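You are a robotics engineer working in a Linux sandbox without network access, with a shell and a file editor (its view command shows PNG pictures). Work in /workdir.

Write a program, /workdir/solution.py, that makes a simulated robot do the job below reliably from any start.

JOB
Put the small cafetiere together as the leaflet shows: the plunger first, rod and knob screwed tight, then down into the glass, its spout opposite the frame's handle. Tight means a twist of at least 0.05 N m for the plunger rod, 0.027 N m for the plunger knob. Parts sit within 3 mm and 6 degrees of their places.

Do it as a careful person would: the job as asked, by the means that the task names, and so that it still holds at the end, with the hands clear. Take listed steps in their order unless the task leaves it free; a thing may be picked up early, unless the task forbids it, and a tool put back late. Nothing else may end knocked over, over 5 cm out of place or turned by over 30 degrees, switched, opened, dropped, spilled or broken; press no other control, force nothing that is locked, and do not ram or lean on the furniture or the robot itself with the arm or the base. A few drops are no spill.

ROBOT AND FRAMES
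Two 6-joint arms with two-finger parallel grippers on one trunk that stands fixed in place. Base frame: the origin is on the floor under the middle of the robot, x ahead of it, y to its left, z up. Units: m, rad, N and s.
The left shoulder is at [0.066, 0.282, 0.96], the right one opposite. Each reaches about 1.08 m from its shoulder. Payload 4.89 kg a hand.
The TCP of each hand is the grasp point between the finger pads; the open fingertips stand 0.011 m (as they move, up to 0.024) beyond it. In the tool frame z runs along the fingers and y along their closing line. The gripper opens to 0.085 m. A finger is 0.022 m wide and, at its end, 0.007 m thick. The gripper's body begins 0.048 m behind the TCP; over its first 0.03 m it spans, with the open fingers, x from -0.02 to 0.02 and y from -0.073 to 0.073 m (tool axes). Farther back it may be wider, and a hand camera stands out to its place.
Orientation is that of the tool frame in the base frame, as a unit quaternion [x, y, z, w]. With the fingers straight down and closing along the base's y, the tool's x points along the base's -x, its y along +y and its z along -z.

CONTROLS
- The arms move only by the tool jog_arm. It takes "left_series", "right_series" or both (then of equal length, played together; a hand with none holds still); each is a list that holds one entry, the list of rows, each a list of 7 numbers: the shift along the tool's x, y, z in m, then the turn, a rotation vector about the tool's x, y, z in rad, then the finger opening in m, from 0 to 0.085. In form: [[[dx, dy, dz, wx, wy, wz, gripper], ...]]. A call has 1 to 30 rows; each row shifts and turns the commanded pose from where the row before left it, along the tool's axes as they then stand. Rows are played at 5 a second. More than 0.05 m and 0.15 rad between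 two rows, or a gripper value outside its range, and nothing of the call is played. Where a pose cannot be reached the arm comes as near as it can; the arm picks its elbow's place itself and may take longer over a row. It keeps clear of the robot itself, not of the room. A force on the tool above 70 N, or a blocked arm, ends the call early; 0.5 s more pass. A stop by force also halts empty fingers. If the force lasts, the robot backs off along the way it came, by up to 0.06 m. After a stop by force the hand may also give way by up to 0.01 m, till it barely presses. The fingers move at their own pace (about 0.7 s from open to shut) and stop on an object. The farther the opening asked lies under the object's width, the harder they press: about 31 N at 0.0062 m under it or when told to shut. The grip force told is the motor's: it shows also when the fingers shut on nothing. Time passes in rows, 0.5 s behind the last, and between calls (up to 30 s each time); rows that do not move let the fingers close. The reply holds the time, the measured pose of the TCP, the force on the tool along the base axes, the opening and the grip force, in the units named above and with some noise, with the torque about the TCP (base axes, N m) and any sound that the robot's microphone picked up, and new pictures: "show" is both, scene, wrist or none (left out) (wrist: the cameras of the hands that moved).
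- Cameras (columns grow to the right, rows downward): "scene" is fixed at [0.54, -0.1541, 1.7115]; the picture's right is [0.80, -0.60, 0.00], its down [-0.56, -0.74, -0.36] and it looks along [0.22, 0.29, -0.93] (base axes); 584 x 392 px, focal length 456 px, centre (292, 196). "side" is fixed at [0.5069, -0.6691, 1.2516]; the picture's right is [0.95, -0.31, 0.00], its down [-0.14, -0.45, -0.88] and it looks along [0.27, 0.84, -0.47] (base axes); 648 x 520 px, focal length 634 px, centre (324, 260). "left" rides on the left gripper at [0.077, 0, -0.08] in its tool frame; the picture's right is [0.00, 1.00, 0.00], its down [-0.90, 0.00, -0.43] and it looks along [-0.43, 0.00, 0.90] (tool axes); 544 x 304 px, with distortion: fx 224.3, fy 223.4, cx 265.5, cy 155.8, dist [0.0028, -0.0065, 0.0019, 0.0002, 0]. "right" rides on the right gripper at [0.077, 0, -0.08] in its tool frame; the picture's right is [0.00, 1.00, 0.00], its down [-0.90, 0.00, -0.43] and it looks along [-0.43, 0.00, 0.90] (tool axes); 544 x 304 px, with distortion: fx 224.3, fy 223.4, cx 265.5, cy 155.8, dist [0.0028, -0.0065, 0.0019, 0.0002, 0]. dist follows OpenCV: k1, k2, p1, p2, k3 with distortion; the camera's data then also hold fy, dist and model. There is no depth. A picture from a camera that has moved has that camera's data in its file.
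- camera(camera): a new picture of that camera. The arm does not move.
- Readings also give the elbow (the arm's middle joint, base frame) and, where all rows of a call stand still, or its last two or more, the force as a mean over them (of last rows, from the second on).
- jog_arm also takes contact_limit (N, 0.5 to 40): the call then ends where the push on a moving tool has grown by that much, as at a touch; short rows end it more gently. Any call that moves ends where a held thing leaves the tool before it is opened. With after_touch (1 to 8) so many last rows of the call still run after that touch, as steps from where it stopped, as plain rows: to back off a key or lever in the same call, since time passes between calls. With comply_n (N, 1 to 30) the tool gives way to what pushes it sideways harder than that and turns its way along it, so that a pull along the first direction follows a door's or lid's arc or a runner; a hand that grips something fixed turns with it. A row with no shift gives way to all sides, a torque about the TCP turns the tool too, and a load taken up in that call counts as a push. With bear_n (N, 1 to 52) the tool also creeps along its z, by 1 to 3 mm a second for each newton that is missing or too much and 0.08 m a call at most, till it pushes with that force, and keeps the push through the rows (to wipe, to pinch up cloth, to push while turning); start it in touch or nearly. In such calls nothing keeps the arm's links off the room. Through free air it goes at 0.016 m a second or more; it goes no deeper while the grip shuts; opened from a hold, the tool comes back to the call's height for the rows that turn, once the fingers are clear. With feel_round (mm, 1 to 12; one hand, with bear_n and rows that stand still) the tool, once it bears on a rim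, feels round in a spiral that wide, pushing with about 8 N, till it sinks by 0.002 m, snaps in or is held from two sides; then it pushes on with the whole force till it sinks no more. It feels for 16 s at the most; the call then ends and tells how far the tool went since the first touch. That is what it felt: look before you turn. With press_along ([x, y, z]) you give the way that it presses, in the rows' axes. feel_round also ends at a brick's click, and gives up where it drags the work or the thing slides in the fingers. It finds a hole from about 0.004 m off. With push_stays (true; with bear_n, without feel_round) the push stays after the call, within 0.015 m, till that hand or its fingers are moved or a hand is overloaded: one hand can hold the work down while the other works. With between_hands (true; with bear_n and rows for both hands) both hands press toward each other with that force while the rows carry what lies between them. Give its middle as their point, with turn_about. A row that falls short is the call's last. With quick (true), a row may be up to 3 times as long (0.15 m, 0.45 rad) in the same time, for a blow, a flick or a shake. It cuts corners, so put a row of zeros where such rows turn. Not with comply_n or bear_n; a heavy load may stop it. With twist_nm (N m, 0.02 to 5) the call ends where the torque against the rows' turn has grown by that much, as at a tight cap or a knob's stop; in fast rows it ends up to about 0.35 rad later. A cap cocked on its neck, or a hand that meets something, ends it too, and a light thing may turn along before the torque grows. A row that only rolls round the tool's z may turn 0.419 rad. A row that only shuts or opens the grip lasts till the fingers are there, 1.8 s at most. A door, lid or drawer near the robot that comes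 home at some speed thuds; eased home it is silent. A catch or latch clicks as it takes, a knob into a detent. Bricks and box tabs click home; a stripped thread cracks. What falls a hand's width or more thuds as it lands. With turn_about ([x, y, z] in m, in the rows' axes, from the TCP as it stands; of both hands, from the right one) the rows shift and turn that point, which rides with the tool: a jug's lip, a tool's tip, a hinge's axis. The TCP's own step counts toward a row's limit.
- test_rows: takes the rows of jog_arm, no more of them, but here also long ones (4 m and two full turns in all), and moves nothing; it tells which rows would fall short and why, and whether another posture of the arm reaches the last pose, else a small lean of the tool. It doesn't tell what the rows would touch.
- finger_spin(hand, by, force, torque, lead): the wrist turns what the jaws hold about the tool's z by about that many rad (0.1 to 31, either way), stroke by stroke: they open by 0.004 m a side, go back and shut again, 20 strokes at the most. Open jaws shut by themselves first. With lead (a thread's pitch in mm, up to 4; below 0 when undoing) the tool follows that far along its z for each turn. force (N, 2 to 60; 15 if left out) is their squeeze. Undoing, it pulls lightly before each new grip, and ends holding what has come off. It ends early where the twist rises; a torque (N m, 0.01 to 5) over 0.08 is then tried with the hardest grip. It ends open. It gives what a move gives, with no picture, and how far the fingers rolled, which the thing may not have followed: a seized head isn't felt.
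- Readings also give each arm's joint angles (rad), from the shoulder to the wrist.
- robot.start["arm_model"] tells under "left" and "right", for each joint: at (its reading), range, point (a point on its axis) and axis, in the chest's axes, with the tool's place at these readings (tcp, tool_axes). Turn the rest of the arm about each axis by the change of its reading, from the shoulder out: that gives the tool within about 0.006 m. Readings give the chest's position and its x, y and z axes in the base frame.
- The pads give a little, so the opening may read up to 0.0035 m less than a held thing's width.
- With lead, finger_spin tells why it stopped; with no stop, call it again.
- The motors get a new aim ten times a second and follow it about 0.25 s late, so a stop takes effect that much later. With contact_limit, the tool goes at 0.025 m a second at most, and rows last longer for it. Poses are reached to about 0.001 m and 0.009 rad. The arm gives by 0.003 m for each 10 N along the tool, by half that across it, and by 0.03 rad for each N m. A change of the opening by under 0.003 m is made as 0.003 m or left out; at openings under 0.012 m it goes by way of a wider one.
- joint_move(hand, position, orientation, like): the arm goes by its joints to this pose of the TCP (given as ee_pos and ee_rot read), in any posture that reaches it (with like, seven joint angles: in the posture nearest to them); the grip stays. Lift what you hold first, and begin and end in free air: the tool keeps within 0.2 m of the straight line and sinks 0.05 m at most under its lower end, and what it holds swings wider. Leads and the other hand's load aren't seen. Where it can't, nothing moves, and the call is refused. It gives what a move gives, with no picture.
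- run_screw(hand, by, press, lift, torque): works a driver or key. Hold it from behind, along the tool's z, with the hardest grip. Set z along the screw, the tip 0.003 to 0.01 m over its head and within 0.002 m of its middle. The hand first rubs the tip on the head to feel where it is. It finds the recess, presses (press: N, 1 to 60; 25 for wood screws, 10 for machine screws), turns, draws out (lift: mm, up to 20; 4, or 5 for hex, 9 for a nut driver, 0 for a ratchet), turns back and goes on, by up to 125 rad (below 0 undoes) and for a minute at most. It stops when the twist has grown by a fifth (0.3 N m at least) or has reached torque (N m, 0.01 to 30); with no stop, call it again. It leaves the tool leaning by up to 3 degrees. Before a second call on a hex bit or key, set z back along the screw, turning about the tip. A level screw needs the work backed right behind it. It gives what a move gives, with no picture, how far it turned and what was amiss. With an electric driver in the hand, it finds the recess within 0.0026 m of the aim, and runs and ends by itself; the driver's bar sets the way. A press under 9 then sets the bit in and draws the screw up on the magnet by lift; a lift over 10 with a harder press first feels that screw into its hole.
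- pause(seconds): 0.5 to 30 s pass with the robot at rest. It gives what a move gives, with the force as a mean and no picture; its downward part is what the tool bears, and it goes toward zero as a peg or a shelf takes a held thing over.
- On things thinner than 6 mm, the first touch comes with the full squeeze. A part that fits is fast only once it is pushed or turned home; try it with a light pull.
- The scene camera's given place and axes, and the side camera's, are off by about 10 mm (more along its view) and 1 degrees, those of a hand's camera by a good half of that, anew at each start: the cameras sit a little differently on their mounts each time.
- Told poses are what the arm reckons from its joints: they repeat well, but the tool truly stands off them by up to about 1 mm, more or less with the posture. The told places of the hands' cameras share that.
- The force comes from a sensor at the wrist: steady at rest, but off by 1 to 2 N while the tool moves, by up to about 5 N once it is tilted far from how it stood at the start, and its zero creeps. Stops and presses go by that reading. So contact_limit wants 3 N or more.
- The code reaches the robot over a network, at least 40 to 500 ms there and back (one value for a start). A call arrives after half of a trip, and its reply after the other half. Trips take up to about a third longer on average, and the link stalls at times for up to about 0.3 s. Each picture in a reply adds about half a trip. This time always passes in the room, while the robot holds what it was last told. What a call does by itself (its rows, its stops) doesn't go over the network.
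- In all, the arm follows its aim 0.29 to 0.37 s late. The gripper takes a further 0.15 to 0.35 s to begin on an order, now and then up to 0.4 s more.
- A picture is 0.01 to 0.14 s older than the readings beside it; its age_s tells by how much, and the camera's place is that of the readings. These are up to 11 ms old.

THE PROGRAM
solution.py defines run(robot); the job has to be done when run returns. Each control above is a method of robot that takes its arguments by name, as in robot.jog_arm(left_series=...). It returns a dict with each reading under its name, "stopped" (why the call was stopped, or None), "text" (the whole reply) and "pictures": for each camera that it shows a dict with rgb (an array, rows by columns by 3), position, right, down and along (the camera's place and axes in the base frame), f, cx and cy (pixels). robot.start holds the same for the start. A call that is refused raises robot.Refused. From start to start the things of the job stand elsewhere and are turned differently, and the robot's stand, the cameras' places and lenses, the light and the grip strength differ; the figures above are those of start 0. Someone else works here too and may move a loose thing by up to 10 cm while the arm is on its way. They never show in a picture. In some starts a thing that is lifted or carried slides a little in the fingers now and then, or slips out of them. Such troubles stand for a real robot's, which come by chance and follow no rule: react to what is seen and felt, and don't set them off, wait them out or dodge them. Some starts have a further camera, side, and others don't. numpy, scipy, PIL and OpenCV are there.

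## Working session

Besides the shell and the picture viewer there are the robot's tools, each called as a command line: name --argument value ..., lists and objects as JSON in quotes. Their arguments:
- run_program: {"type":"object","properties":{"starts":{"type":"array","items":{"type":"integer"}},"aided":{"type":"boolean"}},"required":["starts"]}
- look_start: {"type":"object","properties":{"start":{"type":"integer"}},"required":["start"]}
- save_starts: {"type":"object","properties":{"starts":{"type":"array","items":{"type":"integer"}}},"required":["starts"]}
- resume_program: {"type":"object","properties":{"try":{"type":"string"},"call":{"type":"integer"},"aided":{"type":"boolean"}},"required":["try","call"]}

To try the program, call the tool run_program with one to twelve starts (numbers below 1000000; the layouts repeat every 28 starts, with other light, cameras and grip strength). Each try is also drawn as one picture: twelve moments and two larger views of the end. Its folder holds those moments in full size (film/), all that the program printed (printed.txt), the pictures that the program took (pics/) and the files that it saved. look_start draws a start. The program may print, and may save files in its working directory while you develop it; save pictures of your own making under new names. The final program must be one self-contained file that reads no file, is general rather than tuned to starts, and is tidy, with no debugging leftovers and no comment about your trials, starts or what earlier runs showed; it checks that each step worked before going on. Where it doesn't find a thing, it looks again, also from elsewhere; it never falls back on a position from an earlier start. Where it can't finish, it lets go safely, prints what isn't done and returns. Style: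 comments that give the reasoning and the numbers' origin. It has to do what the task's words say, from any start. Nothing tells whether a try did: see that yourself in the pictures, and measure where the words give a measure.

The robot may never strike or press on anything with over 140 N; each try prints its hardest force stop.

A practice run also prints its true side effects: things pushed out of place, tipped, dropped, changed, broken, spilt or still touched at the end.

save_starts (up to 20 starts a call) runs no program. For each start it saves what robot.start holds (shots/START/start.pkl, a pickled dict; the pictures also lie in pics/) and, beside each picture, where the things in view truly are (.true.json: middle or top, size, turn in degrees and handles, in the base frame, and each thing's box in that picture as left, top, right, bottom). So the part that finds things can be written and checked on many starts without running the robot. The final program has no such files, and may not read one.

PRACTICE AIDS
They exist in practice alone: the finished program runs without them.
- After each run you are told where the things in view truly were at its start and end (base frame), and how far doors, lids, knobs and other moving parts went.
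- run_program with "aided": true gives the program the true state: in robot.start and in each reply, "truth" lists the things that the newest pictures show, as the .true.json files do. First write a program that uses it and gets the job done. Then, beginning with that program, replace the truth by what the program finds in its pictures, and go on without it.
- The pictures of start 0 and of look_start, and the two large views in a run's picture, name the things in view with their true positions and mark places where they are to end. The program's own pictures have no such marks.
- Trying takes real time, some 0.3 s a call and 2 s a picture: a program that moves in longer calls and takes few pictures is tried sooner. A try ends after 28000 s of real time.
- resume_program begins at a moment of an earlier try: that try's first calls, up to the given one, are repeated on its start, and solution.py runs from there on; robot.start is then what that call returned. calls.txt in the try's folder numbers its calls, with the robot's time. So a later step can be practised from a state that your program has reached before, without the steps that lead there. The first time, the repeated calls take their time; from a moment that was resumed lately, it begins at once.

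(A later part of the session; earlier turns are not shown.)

```bash
cd /workdir; ls; wc -l src/*.py; ls runs | tail -20
```

```text
__pycache__
dev
pics
runs
shots
solution.py
src
start0
tools
view
   272 src/a_geometry.py
   196 src/b_vision.py
   319 src/c_scene.py
   231 src/d_arm.py
   178 src/e_plan.py
   610 src/f_job.py
  1806 total
023_start156
023_start157
023_start158
023_start159
023_start160
023_start161
023_start162
023_start163
024_start164
024_start165
024_start166
024_start167
024_start168
024_start169
024_start170
024_start171
024_start172
024_start173
024_start174
024_start175
```

```bash
cd /workdir; cat src/f_job.py
```

```text
# ---------------------------------------------------------------- the job

# Survey stops: the left hand, the right hand, the opening. The pads hide another part of the picture at each.
SURVEY = [((0.70, 0.35), (0.70, -0.02), 0.085), ((0.70, 0.15), (0.70, -0.25), 0.06),
          ((0.85, 0.15), (0.85, -0.25), 0.02), ((0.85, 0.35), (0.81, -0.02), 0.04)]
NUDGES = [(0, 0), (-0.04, 0.025), (-0.08, -0.05)]      # shifts of those stops for a second and a third look
# Offsets (mm) to try when a part lands on its post instead of over it; the holes have about 1 mm of play.
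PECKS = [(0, 0)] + [(r * np.cos(a), r * np.sin(a)) for r, n in ((1.1, 6), (2.2, 10)) for a in 2 * np.pi * np.arange(n) / n]
FOUND = 0.28                   # a part's outline gets a support of 0.35 and more, bare bench and clutter under 0.25
THREAD = 46.0                  # both threads are 5 mm long at a pitch of 0.8 mm: 39 rad, and up to a turn to catch
TIGHT = 0.06                   # N m: over both the rod's 0.05 and the knob's 0.027
SWING = 0.75                   # the turn for tightening: the twist builds up within 0.3 rad


class Job:
    def __init__(self, robot):
        self.robot = robot
        self.arms = [Arm(robot, "left"), Arm(robot, "right")]
        self.bench = Bench()
        self.planner = Planner(self.arms, self.bench)
        self.fitted = []                   # the parts that are in their places; the cross plate stands for the plunger
        self.unsure = None                 # the part that is on its way there, but has not been seen there
        self.turned = {ROD: 0.0, KNOB: 0.0}
        self.tours = 0                     # how often the whole bench has been looked at in the present step

    @property
    def things(self):
        return self.bench.things

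    @property
    def framed(self):
        return GLASS in self.fitted

    def shape(self, name):
        """A part's shape with all that has been put on it or into it."""
        if name == CROSS:
            return built([part for part in self.fitted if part in SEATS])
        return FILLED if name == GLASS and CROSS in self.fitted else SHAPES[name]

    def grip(self, name):
        """How to carry a part as it now is."""
        if name != CROSS:
            return GRIPS[name]
        if ROD in self.fitted:
            return BY_KNOB if KNOB in self.fitted else BY_SHAFT
        return Grip(1000 * SEATS[[FINE, COARSE, SPIRAL, ROD][len(self.fitted)]] + 3, 5, 22, LEANS)      # by the stud

    # ------------------------------------------------------------ looking

    def tour(self, nudge):
        """Pictures of the whole bench from both hands, which go round it side by side."""
        views, self.tours = [[], []], self.tours + 1
        for *spots, gap in SURVEY:
            goals = [Pose([*np.add(spot, nudge), 1.0], DOWN) for spot in spots]
            lines = [arm.line(arm.told, goal) for arm, goal in zip(self.arms, goals)]
            count = max(5, *map(len, lines)) + 2
            for first in range(0, count, 30):
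                series = {}
                for arm, line in zip(self.arms, lines):
                    arm.gap = gap
                    series[arm.name + "_series"] = [arm.rows((line + line[-1:] * count)[first:min(first + 30, count)])]
                reply = self.robot.jog_arm(**series, show="wrist")
            for arm, own in zip(self.arms, views):
                own.append(arm.view(reply))
                arm.told = arm.pose if reply["stopped"] else arm.told
        return views

    def find(self, survey):
        """All that stands on the bench by itself, and the names of the parts that were not found."""
        # First comes the part that was being carried, away from where the others were;
        # then the plainest ones, which leaves fewer places for the faint ones.
        names = [n for n in (FINE, COARSE, FRAME, KNOB, STRAINER, CROSS, SPIRAL, ROD, DOME)
                 if n not in self.fitted and not (n == FRAME and self.framed)] + [GLASS]
        found = {}
        for name in sorted(names, key=lambda n: (n != self.unsure, self.shape(n) is SHAPES[n])):
            shape, last, area = self.shape(name), self.things.get(FRAME if self.framed else name), True
            if last:           # someone may move a part by 0.1; a single one is looked for farther off each time
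                area = distance_from(last.foot) < 0.15 * (self.tours if shape is SHAPES[name] else 1)
            carried, fallen = name == self.unsure and not self.framed, found.get(self.unsure)
            others = [t for n, t in (self.things if carried else found).items() if n != name]
            if fallen and apart(fallen.foot, last.foot) < fallen.shape.radius + shape.radius - 0.005:
                found[name] = Thing(name, last.foot, last.axis, last.bearing, shape)       # hidden under that one
            elif thing := self.bench.find(name, shape, survey, others, area, FRAME_FLOOR * self.framed, carried):
                found[name] = thing
        return found, [name for name in names if name not in found]

    def survey(self):
        """Find every part that is still loose; look again from other places while one is missing."""
        for arm in self.arms if self.things else ():
            self.park(arm)
        for nudge in NUDGES:
            left, right = self.tour(nudge)
            if self.bench.bare is None:
                calibrate(left), calibrate(right)
            survey = Survey(left + right)
            self.bench.chart(survey)
            found, missing = self.find(survey)
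            if missing and self.unsure:        # then that part may be in its place after all
                self.fitted.append(self.unsure)
                rest, others = self.find(survey)
                if len(others) < len(missing) and self.sits(self.unsure, self.things | rest, survey.views):
                    found, missing, self.unsure = rest, others, None
                else:
                    self.fitted.pop()
            self.note('survey', missing, *[f'{n[:9]}{n[10:11]}{self.err(t)}{t.support:.2f}' for n, t in found.items()])  #DEV
            # One that is not in hand, and is still missing at the last look, is looked for again in its turn.
            if not missing or nudge is NUDGES[-1] and self.unsure not in missing and all(name in self.things for name in missing):
                self.adopt({name: self.things[name] for name in missing} | found, survey.views)
                return
        raise Trouble("cannot find the " + ", the ".join(missing))

    def adopt(self, found, views):
        """Go on with the parts as a survey found them. A glass that has not moved keeps its
        bearing: that was measured from nearer, or before the plunger hid half of the scale."""
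        glass = found[GLASS]
        if self.framed or self.things and apart(glass.foot, self.things[GLASS].foot) < 0.01:
            glass.bearing = self.things[GLASS].bearing
        else:
            glass.bearing = mark(glass, [under_lid(glass, view) for view in views])[0]
        found[FRAME] = self.things[FRAME].moved(level(glass.foot, TABLE)) if self.framed else with_handle(found[FRAME], views)
        self.bench.things, self.unsure = found, None
        self.bench.mark_strange()
        self.bearings()  #DEV

    def measure(self, name, views, spread):
        """Fit a part anew in these views."""
        before, view = self.things[name], views[0]
        thing = locate(before, views, spread)
        shift = apart(thing.foot, before.foot)
        self.note('look', name, 'moved', ((thing.foot - before.foot) * 1e3).round(1), 'sup', round(thing.support, 2), 'share', round(views[0].outline(thing)[3], 2), 'err', self.err(thing))  #DEV
        # From a hand on its side a rim's distance cannot be told, only whether the part is still there.
        flat = name in (GLASS, FRAME) and view.tool[2, 2] > -np.cos(0.775)
        if flat and view.outline(before)[3] < 0.3:
            return
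        # A faint outline will do right where the part was.
        if thing.support < FOUND * (0.5 if flat else np.clip(shift / 0.012, 0.5, 1)) or flat and shift > 0.012:
            raise Trouble(f"the {name} is not where it was")
        if not flat:
            self.things[name] = thing

    def look(self, arm, name, spread):
        """Measure a part from where the hand is. Returns the view."""
        view = arm.view()
        if arm.hold:
            self.check_hold(arm)
        self.measure(name, [view], spread)
        return view

    def face(self, name, angle=0.0):
        """A view of the glass or the frame, this far round from its spout or handle, or as near as the arm reaches."""
        foot, side = self.things[name].foot, turn(UP * (self.things[name].bearing + angle))
        arm, other = sorted(self.arms, key=lambda a: apart(a.base, foot))
        self.park(other)
        for out in (0.04, 0.01, -0.03):
            spot = foot + out * side[:, 0]
            spot += max(apart(spot, arm.base) - 0.85, 0) * unit(level(arm.base - spot, 0))
            roll = arm.posture(Pose(spot, side @ tool_axes(np.pi)))[2]
            pose = self.planner.aloft(arm.upright(spot, np.clip(roll, -ROLL, ROLL)))
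            if self.planner.room(arm, pose, arm.gap) > 0.012 and self.planner.way(arm, arm.told, pose):
                arm.go(*self.planner.route(arm, pose))
                break
        return arm.view()

    def refine(self, name, bearing):
        """Take in a new bearing of spout or handle. Old and new are good to about 1 degree each, so
        where they agree the middle is best; a difference of over 4 degrees is a real turn."""
        change = wrap(bearing - self.things[name].bearing)
        self.things[name].bearing += change * (1 if abs(change) > 0.07 else 0.5)
        self.note('   refine', name, round(np.degrees(bearing) % 360, 1), round(np.degrees(change), 1))  #DEV

    def spout_miss(self):
        """How far the glass has yet to turn. Where the arm cannot get in front of the
        spout, its last bearing stands, with the turns that the glass has had since."""
        for angle in (0, 1, -1, 2, -2, 3):
            view = self.face(GLASS, angle)
            self.measure(GLASS, [view], 0.02)
            glass = self.things[GLASS]
            if (bearing := spout_bearing(glass, view)) is not None:
                self.refine(GLASS, bearing)
            if bearing is not None or angle == 0 and not in_front(view, glass, glass.bearing):
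                break
        if self.framed:
            self.things[FRAME].foot = level(glass.foot, TABLE)
            if (bearing := handle_bearing(self.things[FRAME], glass, self.face(FRAME))) is not None:
                self.refine(FRAME, bearing)
        self.bearings()  #DEV
        return wrap(self.things[FRAME].bearing + np.pi - glass.bearing)

    def look_round(self, view, name):
        """Someone may have moved one of the part's neighbours, perhaps into the hand's way."""
        for other in self.things.values():
            held = any(arm.hold and arm.hold.thing.name == other.name for arm in self.arms)
            if not held and 0.02 < apart(other.foot, self.things[name].foot) < 0.25 and view.outline(other)[3] > 0.7:
                support = locate(other, [view], 0.006).support
                self.note('      neighbour', other.name, round(view.outline(other)[3], 2), round(support, 2))  #DEV
                if support < 0.6 * FOUND:
                    raise Trouble(f"the {other.name} is not where it was")

    def sits(self, name, things, views):
        """Does this part show in its place?"""
        if name == GLASS:
            return apart(things[GLASS].foot, self.things[FRAME].foot) < 0.01
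        if name == CROSS:
            return locate(Thing(DOME, things[GLASS].foot + LID * UP), views, 0.003).support > FOUND
        part = locate(Thing(name, things[CROSS].foot + SEATS[name] * UP), views, 0.003)
        self.note('   sits', name, round(part.support, 2), round(likeness(part, views), 2))  #DEV
        return part.support * likeness(part, views) > 0.23     # 0.25 and more if it is there, up to 0.2 if not

    def check_hold(self, arm):
        """Is the part still in the fingers?"""
        if arm.opening < arm.hold.width - 0.002:
            raise Trouble(f"the {arm.hold.thing.name} slipped out of the fingers")
        self.inhand(arm)  #DEV

    # ------------------------------------------------------------ moving

    def park(self, arm):
        """Out of the other hand's way, and away from the bench."""
        if np.linalg.norm(arm.told.tcp - arm.rest.tcp) > 0.02:
            arm.go(*self.planner.route(arm, arm.rest))

    def visit(self, arm, name, pose_at):
        """Bring the hand close over a part, looking at it first from aloft, then from near.
        pose_at gives the hand's working pose for the part as it was last seen."""
        self.park(next(other for other in self.arms if other is not arm))
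        thing = self.things[name]
        arm.go(*self.planner.route(arm, self.planner.viewpoint(arm, self.planner.aloft(pose_at(thing), arm.hold), thing)))
        view = self.look(arm, name, 0.02)
        if not self.tours:
            self.look_round(view, name)
        thing = self.things[name]
        near = self.planner.viewpoint(arm, self.planner.above(pose_at(thing), thing.top + 0.015, arm.hold), thing)
        arm.go(Pose(level(near.tcp, max(near.tcp[2], arm.told.tcp[2])), near.tool), near)
        self.look(arm, name, 0.003)
        pose = pose_at(self.things[name])
        arm.settle(Pose(level(pose.tcp, arm.told.tcp[2]), pose.tool))
        return self.things[name]

    def grasp(self, arm, hold, heading, grip):
        """Look at the part, go down round it and shut the fingers. Returns the force sensor's zero there."""
        name, arm.gap = hold.thing.name, grip.wide
        self.planner.tried.append((name, arm, heading))
        thing = hold.thing = self.visit(arm, name, lambda t: hold.pose(t.foot, heading, t.axis))
        pose = hold.pose(thing.foot, heading, thing.axis)
        if arm.lower(arm.told.tcp[2] - pose.tcp[2] - 0.002, speed=0.005, limit=7):
            raise Trouble(f"the fingers met something on their way down to the {name}")
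        arm.told = arm.pose
        arm.go(pose)
        zero = arm.force[2]
        arm.go(grip.shut)
        hold.width, hold.origin, hold.wide = arm.opening, arm.told, grip.wide
        if abs(hold.width - grip.width) > 0.0035:
            arm.go(grip.wide)
            raise Trouble(f"the fingers shut to {hold.width:.4f} m at the {name}, which is {grip.width:.4f} m wide")
        return zero

    def lift(self, move, grip):
        """Pick a part up as planned."""
        arm, hold, here, _ = move
        self.note('take', hold.thing.name, arm.name, 'pitch', round(np.arcsin(-hold.axis[0]), 2), np.degrees(move[2:]).round())  #DEV
        self.grasp(arm, hold, here, grip)
        arm.hold = hold
        self.held(arm)  #DEV
        arm.go(arm.told.shifted(0.02 * UP), speed=0.01)
        if hold.thing.shape is FILLED and not self.framed:
< truncated lines 268-358 >
    def offer(self, arm, heading, onto, mouth=0.0):
        """Bring the held part close over another one; its hole begins mouth above its foot.
        Returns where its foot is when the two first meet."""
        def meeting(base):
            return level(base.foot, base.top - mouth)

        hold, point = arm.hold, meeting(self.visit(arm, onto, lambda t: arm.hold.pose(meeting(t), heading)))
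        if arm.lower(arm.height(arm.told) - point[2] - 0.007, speed=0.003, limit=5):
            self.check_hold(arm)
            slid = arm.height(arm.pose) - point[2]             # they met early, so it has slid in the fingers
            self.note('slid', round(slid * 1e3, 1))  #DEV
            if slid > hold.slack + 0.012:
                raise Trouble(f"the {hold.thing.name} met something on its way down")
            hold.foot, hold.slack = hold.foot - slid * hold.axis, max(hold.slack - slid, 0)
            hold.origin = hold.origin.shifted(slid * UP)
            arm.go(arm.told.shifted(0.009 * UP))
        return point

    def touch(self, arm, heading, aim, clear, depth):
        """Bring the held part clear over the aim, and feel it down until it touches or is depth
        under it. Returns how far under the aim it got, and whether it touched."""
        if (rise := aim[2] + clear - arm.height(arm.told)) > 0.003:
            arm.go(arm.told.shifted(rise * UP), speed=0.02)
        arm.settle(arm.hold.pose(aim + UP * clear, heading))
        touched = arm.lower(arm.height(arm.pose) - aim[2] + depth)
        if arm.opening < arm.hold.width - 0.002:
            self.check_hold(arm)
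        self.note('peck', np.round(aim * 1e3, 1), 'sunk', round((aim[2] - arm.height(arm.pose)) * 1e3, 1), touched)  #DEV
        return aim[2] - arm.height(arm.pose), touched

    def peck(self, arm, heading, meeting, depth, spacing=0.001, threaded=False):
        """Feel the held part down by depth past the meeting point, trying round it while it lands on top.
        If it has slid a little in the fingers, a spot that is clearly deeper than another counts as well.
        A threaded part must be stopped at that depth. Returns the meeting point at which it went on."""
        name, sunk = arm.hold.thing.name, {}
        for offset in [*PECKS, None]:
            if sunk and max(sunk.values()) > min(sunk.values()) + 0.6 * depth or offset is None:
                offset = max(sunk, key=sunk.get)
            aim = meeting + spacing * np.array([*offset, 0])
            clear = 0.007 - min([0, *sunk.values()])           # enough to get a threaded part off its post again
            sunk[offset], touched = self.touch(arm, heading, aim, clear, depth + 0.0045 * threaded)
            if threaded and not touched and sunk[offset] > depth + 0.003:
                raise Trouble(f"the {name} went down beside its thread")
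            if sunk[offset] > min(depth - 0.0017, min(sunk.values()) + 0.6 * depth):
                return aim
            # Perhaps it had slid, and is on after all. Then the thread has caught and the plunger comes
            # along, so it is stopped at the same height even 18 mm aside, where it would be in the air.
            aside = aim + 0.018 * unit(np.cross(arm.told.tool[:, 1], UP))
            if threaded and self.touch(arm, heading, aside, 0.007 - min(sunk[offset], 0), sunk[offset] + 0.003)[0] < sunk[offset] + 0.0015:
                self.touch(arm, heading, aim, 0.007 - min(sunk[offset], 0), sunk[offset] + 0.003)
                return aim
        raise Trouble(f"the {name} does not go on")

    def sink(self, arm, floor):
        """Lower the held part, which its post or shell guides, to this height. Returns how far it stays over it."""
        for limit in (5, 9):               # it may rub a little on its way
            if arm.height(arm.pose) > floor + 0.008:
                arm.lower(arm.height(arm.pose) - floor - 0.007, speed=0.005, limit=limit)
        arm.lower(arm.height(arm.pose) - floor + 0.002)
        self.note('sank to', round((arm.height(arm.pose) - floor) * 1e3, 1), 'err', self.err(arm.hold.part(arm.pose)))  #DEV
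        return arm.height(arm.pose) - floor

    def draw_back(self, arm, name):
        """Draw the open hand up and see that the part stands as it should. Returns the view."""
        thing = self.things[name]
        over = self.planner.above(arm.told, thing.top + 0.03)
        arm.go(over, self.planner.viewpoint(arm, over, thing), speed=0.03)
        return self.look(arm, name, 0.006)

    def leave_on(self, arm, onto):
        """Let the held part go, and see that it sits in its place."""
        name = arm.hold.thing.name
        self.things[name] = self.release(arm)
        self.things[onto].shape = FILLED if onto == GLASS else built([*self.fitted, name])
        view = self.draw_back(arm, onto)
        if not self.sits(name, self.things, [view]):
            raise Trouble(f"the {name} is not in its place")
        self.fitted.append(name)
        self.unsure = None
        del self.things[name]

    # ------------------------------------------------------------ the steps

    def place_cross(self):
        """The plunger is built on the cross plate, so that must lie where the hands can work, best
        where a hand will later get at the rod's socket."""
        def socket():
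            stack = Thing(CROSS, self.things[CROSS].foot, shape=built([FINE, COARSE, SPIRAL, ROD]))
            return self.planner.transfer(stack, SOCKET, stack, swing=SWING)

        spots = self.planner.free_spots(self.things[CROSS])
        if not self.shift(CROSS, itertools.chain((spot for spot in spots if self.helps(CROSS, spot, socket)), spots)):
            self.plan(CROSS, self.grip(CROSS), CROSS)          # makes room round it, for the next try
            raise Trouble("the cross plate cannot be laid out")

    def slide_on(self, name):
        """Put a disc on the stud, or a lid on the rod."""
        arm, _, heading = self.take(name, CROSS, SEATS[name] + 0.005)
        meeting = self.offer(arm, heading, CROSS, 0.010 if name == DOME else 0)      # the dome is hollow
        stack = self.things[CROSS]
        seat = stack.foot[2] + SEATS[name]
        if GRIPS[name] is DISC:
            # The fingertips stand 4 mm under a disc, so it is let go 5 mm over its seat.
            self.peck(arm, heading, meeting, meeting[2] - seat - 0.005)
        else:
            meeting = self.peck(arm, heading, meeting, 0.006)
            self.peck(arm, heading, meeting - 0.012 * UP, 0.008, spacing=0.0005)     # the shoulder under the thread
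            # Where the rod would meet the palm, the lid is let go with 55 mm of it through the hub.
            floor = seat + 0.003 if arm.hold.axis[0] < -0.5 else stack.top - 0.053 - SHAPES[name].height
            if (over := self.sink(arm, floor)) > 0.03:         # the strainer's hub may catch on that shoulder too
                self.peck(arm, heading, level(meeting, floor + over), 0.008, spacing=0.0005)
                self.sink(arm, floor)
        self.leave_on(arm, CROSS)

    def start_thread(self, name):
        """Set the rod on the stud or the knob on the rod, and give it a first turn so that it stands."""
        arm, _, heading = self.take(name, CROSS, SEATS[name] + 0.005, swing=1.0)
        meeting = self.offer(arm, heading, CROSS)
        zero = arm.force[2]
        self.peck(arm, heading, meeting, 0.0042, threaded=True)        # the thread begins 4.2 mm inside either part
        arm.press(6, zero)
        arm.swing(arm.hold.part(arm.told).foot, 1.0, 0.1)
        self.turned[name] = 1.0
        self.leave_on(arm, CROSS)

    def run_down(self, name):
        """Spin the rod or the knob down its thread, stroke by stroke. A light push keeps the plate from turning
        along; once the part has seated, the plate slips on the bench, so turns to spare do no harm.
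        Returns the arm, which still grips, and the force sensor's zero."""
        grip = GRIPS[name]
        upright = Grip(1000 * (SEATS[name] + grip.low) + 5, 1000 * grip.width, 1000 * grip.wide, (0,))
        arm, hold, heading, _ = self.plan(CROSS, upright, CROSS, swing=2 * ROLL - 3 * HEADINGS[1])
        zero = self.grasp(arm, hold, heading, upright)
        goal = max(THREAD, self.turned[name] + 9)
        while self.turned[name] < goal:
            pushed, stroke = arm.told.shifted(-0.004 * UP), ROLL - arm.posture(arm.told)[2]
            if stopped := arm.play(arm.rolls(pushed, -stroke)):
                raise Trouble(f"the hand was stopped ({stopped})")
            self.turned[name] += stroke
            self.note('stroke', round(self.turned[name], 1), 'z', arm.pose.tcp[2], 'F', round(arm.force[2] - zero, 1), self.robot.truth.get(name, {}).get('centre'), self.robot.truth.get(name, {}).get('yaw'), self.robot.truth.get(CROSS, {}).get('yaw'))  #DEV
            back = 2 * ROLL if self.turned[name] < goal else ROLL
            arm.play([arm.ease(), grip.width + 0.008, *arm.rolls(arm.ease(), back)[1:], 0.0])
            if abs(arm.opening - hold.width) > 0.003:
                raise Trouble(f"the {name} is no longer between the fingers")
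        return arm, zero

    def screw(self, name):
        """Run the rod or the knob down, then turn slowly until the wrist feels the twist, and a little on. The push
        holds the plate by about 0.008 N m for each N; beyond that it slips, so no thread can be stripped."""
        arm, zero = self.run_down(name)
        pivot, grip = arm.told.tcp, GRIPS[name]
        if name == ROD:
            arm.go(grip.wide)
            self.draw_back(arm, CROSS)
            grip = SOCKET
            arm, hold, heading, _ = self.plan(CROSS, grip, CROSS, swing=SWING)
            zero = self.grasp(arm, hold, heading, grip)
            pivot = hold.part(arm.told).foot
        # The pads hold 13 to 18 N, by their squeeze, for push and twist together. On the rod's thin
        # socket the twist needs 9 N of that. The knob is wider, and a second try pushes harder too.
        force = min(4.5 + 0.22 * arm.squeeze + 2 * (name == KNOB or self.turned[name] > THREAD + 8), 13.5)
        arm.press(force, zero)
        if not arm.swing(pivot, SWING - 0.3, 0.05, twist_nm=TIGHT):
            raise Trouble(f"the {name} turns without getting tight")
        arm.press(force, zero)                 # a stop takes the push off
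        arm.swing(pivot, 0.3, 0.06)
        self.note('tight', name, force, self.robot.truth.get(name, {}).get('yaw'), self.robot.truth.get(ROD, {}).get('yaw'), self.robot.truth.get(CROSS, {}).get('yaw'))  #DEV
        arm.go(arm.ease(), grip.wide)
        self.draw_back(arm, CROSS)

    def plunge(self):
        """Carry the plunger by its knob and lower it to the glass's floor; the lids stay behind on the rim."""
        arm, _, heading = self.take(CROSS, GLASS, GLASS_FLOOR)
        self.peck(arm, heading, self.offer(arm, heading, GLASS), 0.012, spacing=0.0015)
        if self.sink(arm, self.things[GLASS].foot[2] + GLASS_FLOOR) > arm.hold.slack:
            raise Trouble("the plunger sticks in the glass")
        self.leave_on(arm, GLASS)

    def frame_glass(self):
        """Set the glass into the frame. Where the arm cannot turn it far enough
        in one go, it takes a new grip there and turns it on."""
        if not self.framed:
            views = [self.face(FRAME, angle) for angle in (-2.1, 0, 2.1)]
            self.measure(FRAME, views, 0.02)
            self.things[FRAME] = with_handle(self.things[FRAME], views)
        for _ in range(6):
            miss = self.spout_miss()
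            self.note('glass miss', round(np.degrees(miss), 1), self.framed)  #DEV
            if self.framed and abs(miss) < np.radians(2.5):    # 6 are allowed, and two bearings are in it
                return
            arm, here, there = self.take(GLASS, FRAME, FRAME_FLOOR)
            there += np.clip(wrap(here + miss - there), -HEADINGS[1], HEADINGS[1])
            if self.framed:
                arm.go(arm.hold.pose(arm.hold.part(arm.told).foot, there), pivot=arm.hold.foot)
            else:
                self.peck(arm, there, self.offer(arm, there, FRAME), 0.012, spacing=0.0012)
            if not 0 < self.sink(arm, TABLE + FRAME_FLOOR / 2) < arm.hold.slack:
                raise Trouble("the glass does not come to stand on the frame's floor")
            glass = self.release(arm)
            self.things[GLASS] = Thing(GLASS, level(glass.foot, TABLE + FRAME_FLOOR), UP, glass.bearing + there - here, FILLED)
            self.fitted, self.unsure, self.planner.tried = self.fitted + [GLASS] * (not self.framed), None, []
        raise Trouble("the spout does not come opposite the handle")

    def steps(self):
        """Each step: its text, its action, and a test of whether it has been done after all."""
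        def put(name, action):
            return f"put the {name} on", lambda: action(name), lambda: name in self.fitted

        def screw(name):
            return f"screw the {name} tight", lambda: self.screw(name), lambda: False

        return [("lay the cross plate out", self.place_cross, lambda: False),
                put(FINE, self.slide_on), put(COARSE, self.slide_on), put(SPIRAL, self.slide_on),
                put(ROD, self.start_thread), screw(ROD), put(STRAINER, self.slide_on), put(DOME, self.slide_on),
                put(KNOB, self.start_thread), screw(KNOB),
                ("lower the plunger into the glass", self.plunge, lambda: CROSS in self.fitted),
                ("set the glass into the frame, spout opposite the handle", self.frame_glass, lambda: False)]

    def work(self):
        """Go through the steps. After any trouble put down, look at everything afresh and try
        that step again, up to five times. Returns the steps that are not done."""
        steps, failures = self.steps(), 0
        while steps and failures < 5:
            text, action, done = steps[0]
            try:
                if failures or not self.things:
                    self.let_go()
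                    self.survey()
                elif self.extra(text): self.survey()  #DEV
                self.note('STEP', text)  #DEV
                if not done():
                    action()
                steps, failures, self.tours, self.planner.tried = steps[1:], 0, 0, []
            except (Trouble, self.robot.Refused) as trouble:
                print(f"Could not {text}: {trouble}.")
                self.note('TROUBLE', trouble)  #DEV
                failures += 1
        if not steps and self.extra('end'): self.survey()  #DEV
        return [text for text, _, _ in steps]


def run(robot):
    job = Job(robot)
    left = job.work()
    try:
        job.let_go()
        for arm in job.arms if job.things else ():
            job.park(arm)
    except (Trouble, robot.Refused) as trouble:
        print(f"Could not draw the hands back: {trouble}.")
    print("Not done: " + "; ".join(left) + "." if left else "The cafetiere is together.")
```

```bash
cd /workdir; sed -n 266,360p src/f_job.py
```

```text
        arm.go(arm.told.shifted(0.02 * UP), speed=0.01)
        if hold.thing.shape is FILLED and not self.framed:
            self.hoist(arm)
        foot = hold.thing.foot
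        if np.isclose(foot[2], PEGS):          # the peg is a post with a thin pin on it
            self.bench.pegs += [(*foot[:2], 0.0125, PEGS), (*foot[:2], 0.004, PEGS + 0.015)]
        elif np.isclose(foot[2], HOLE):
            self.bench.hole = foot

    def hoist(self, arm):
        """Raise the filled glass over the other parts. If it slips, the lid, which is over a millimetre wider, catches
        in the pads and draws the plunger up. That must go straight back: carried aside, it would jam in the mouth."""
        stopped = arm.play(arm.line(arm.told, self.planner.aloft(arm.told, arm.hold)) + [arm.gap])
        if stopped or not -0.002 < arm.opening - arm.hold.width < 0.0007:
            arm.lower(arm.pose.tcp[2] - arm.hold.origin.tcp[2], speed=0.005, limit=5)
            self.release(arm)
            raise Trouble("the glass slipped out of the fingers")

    def shift(self, name, spots):
        """Carry a part to the first of these spots on the bench that a hand can bring it to; tells whether."""
        thing, grip = self.things[name], self.grip(name)
        for spot in spots:
            if apart(spot, thing.foot) < 0.02 and thing.foot[2] < TABLE + 0.001:
                return True
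            if move := self.planner.transfer(thing, grip, Thing(name, spot)):
                self.note('shift', name, spot)  #DEV
                arm, hold, here, there = move
                self.lift(move, grip)
                self.put_down(arm, hold.pose(spot, there))
                self.things[name] = thing.moved(spot, UP).twisted(np.r_[np.zeros(5), there - here])
                self.draw_back(arm, name)
                return True
        return False

    def helps(self, name, spot, wish):
        """Would the wished move be possible if this part stood at that spot?"""
        thing = self.things[name]
        self.things[name] = thing.moved(spot, UP)
        move, self.things[name] = wish(), thing
        return move is not None

    def plan(self, name, grip, onto, height=0.0, swing=0.0):
        """Plan the move that brings a part to this height over the foot of another; onto itself, just a grip.
        Where it is hemmed in at either end, one of the parts there is first shifted to make room."""
        def wish():
            part, base = self.things[name], self.things[onto]
            target = Thing(name, base.foot + height * UP, bearing=base.bearing + np.pi if base.handled else None)
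            return self.planner.transfer(part, grip, part if name == onto else target, onto, swing)

        def distance(other):
            return min(apart(self.things[other].foot, self.things[end].foot) for end in (name, onto)) + 0.1 * (other == FRAME)

        move = wish()
        for other in sorted(set(self.things) - {FINE, COARSE, SPIRAL, ROD}, key=distance):      # those belong on the rack
            if not move and not self.framed and (other in (name, onto) or self.helps(other, 0 * UP, wish)):    # 0: off the bench
                spots = self.planner.free_spots(self.things[other])
                if self.shift(other, (spot for spot in spots if self.helps(other, spot, wish))):
                    move = wish()
        if not move:
            raise Trouble(f"no hand can get at the {name}")
        return move

    def take(self, name, onto, height, swing=0.0):
        """Pick a part up so that it can be brought onto another. Returns the arm and its headings here and there."""
        grip = self.grip(name)
        move = arm, _, here, there = self.plan(name, grip, onto, height, swing)
        self.unsure = name
        self.lift(move, grip)
        return arm, here, there

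    def release(self, arm):
        """Open the fingers where they are; gives the part as it was left."""
        part, wide, arm.hold = arm.hold.part(arm.pose), arm.hold.wide, None
        arm.go(arm.ease(), wide)
        return part

    def put_down(self, arm, pose):
        """Set the held part down where it would stand at this pose, and let it go."""
        drop = arm.hold.slack + 0.008
        arm.go(*self.planner.route(arm, pose.shifted(drop * UP)))
        arm.lower(drop + 0.001, speed=0.002)
        self.release(arm)

    def let_go(self):
        """Put down what a hand still holds, where it was picked up, and open fingers that grip."""
        for arm in self.arms:
            if arm.hold and arm.opening > arm.hold.width - 0.002:
                self.put_down(arm, arm.hold.origin)
            elif arm.hold:                     # it has fallen, and is looked for under the hand
                self.things[arm.hold.thing.name] = arm.hold.thing.moved(level(arm.pose.tcp, TABLE))
            arm.hold = None
            if arm.gap < arm.opening - 0.002:
                arm.go(arm.ease(), min(arm.opening + 0.012, 0.085))

    def offer(self, arm, heading, onto, mouth=0.0):
```

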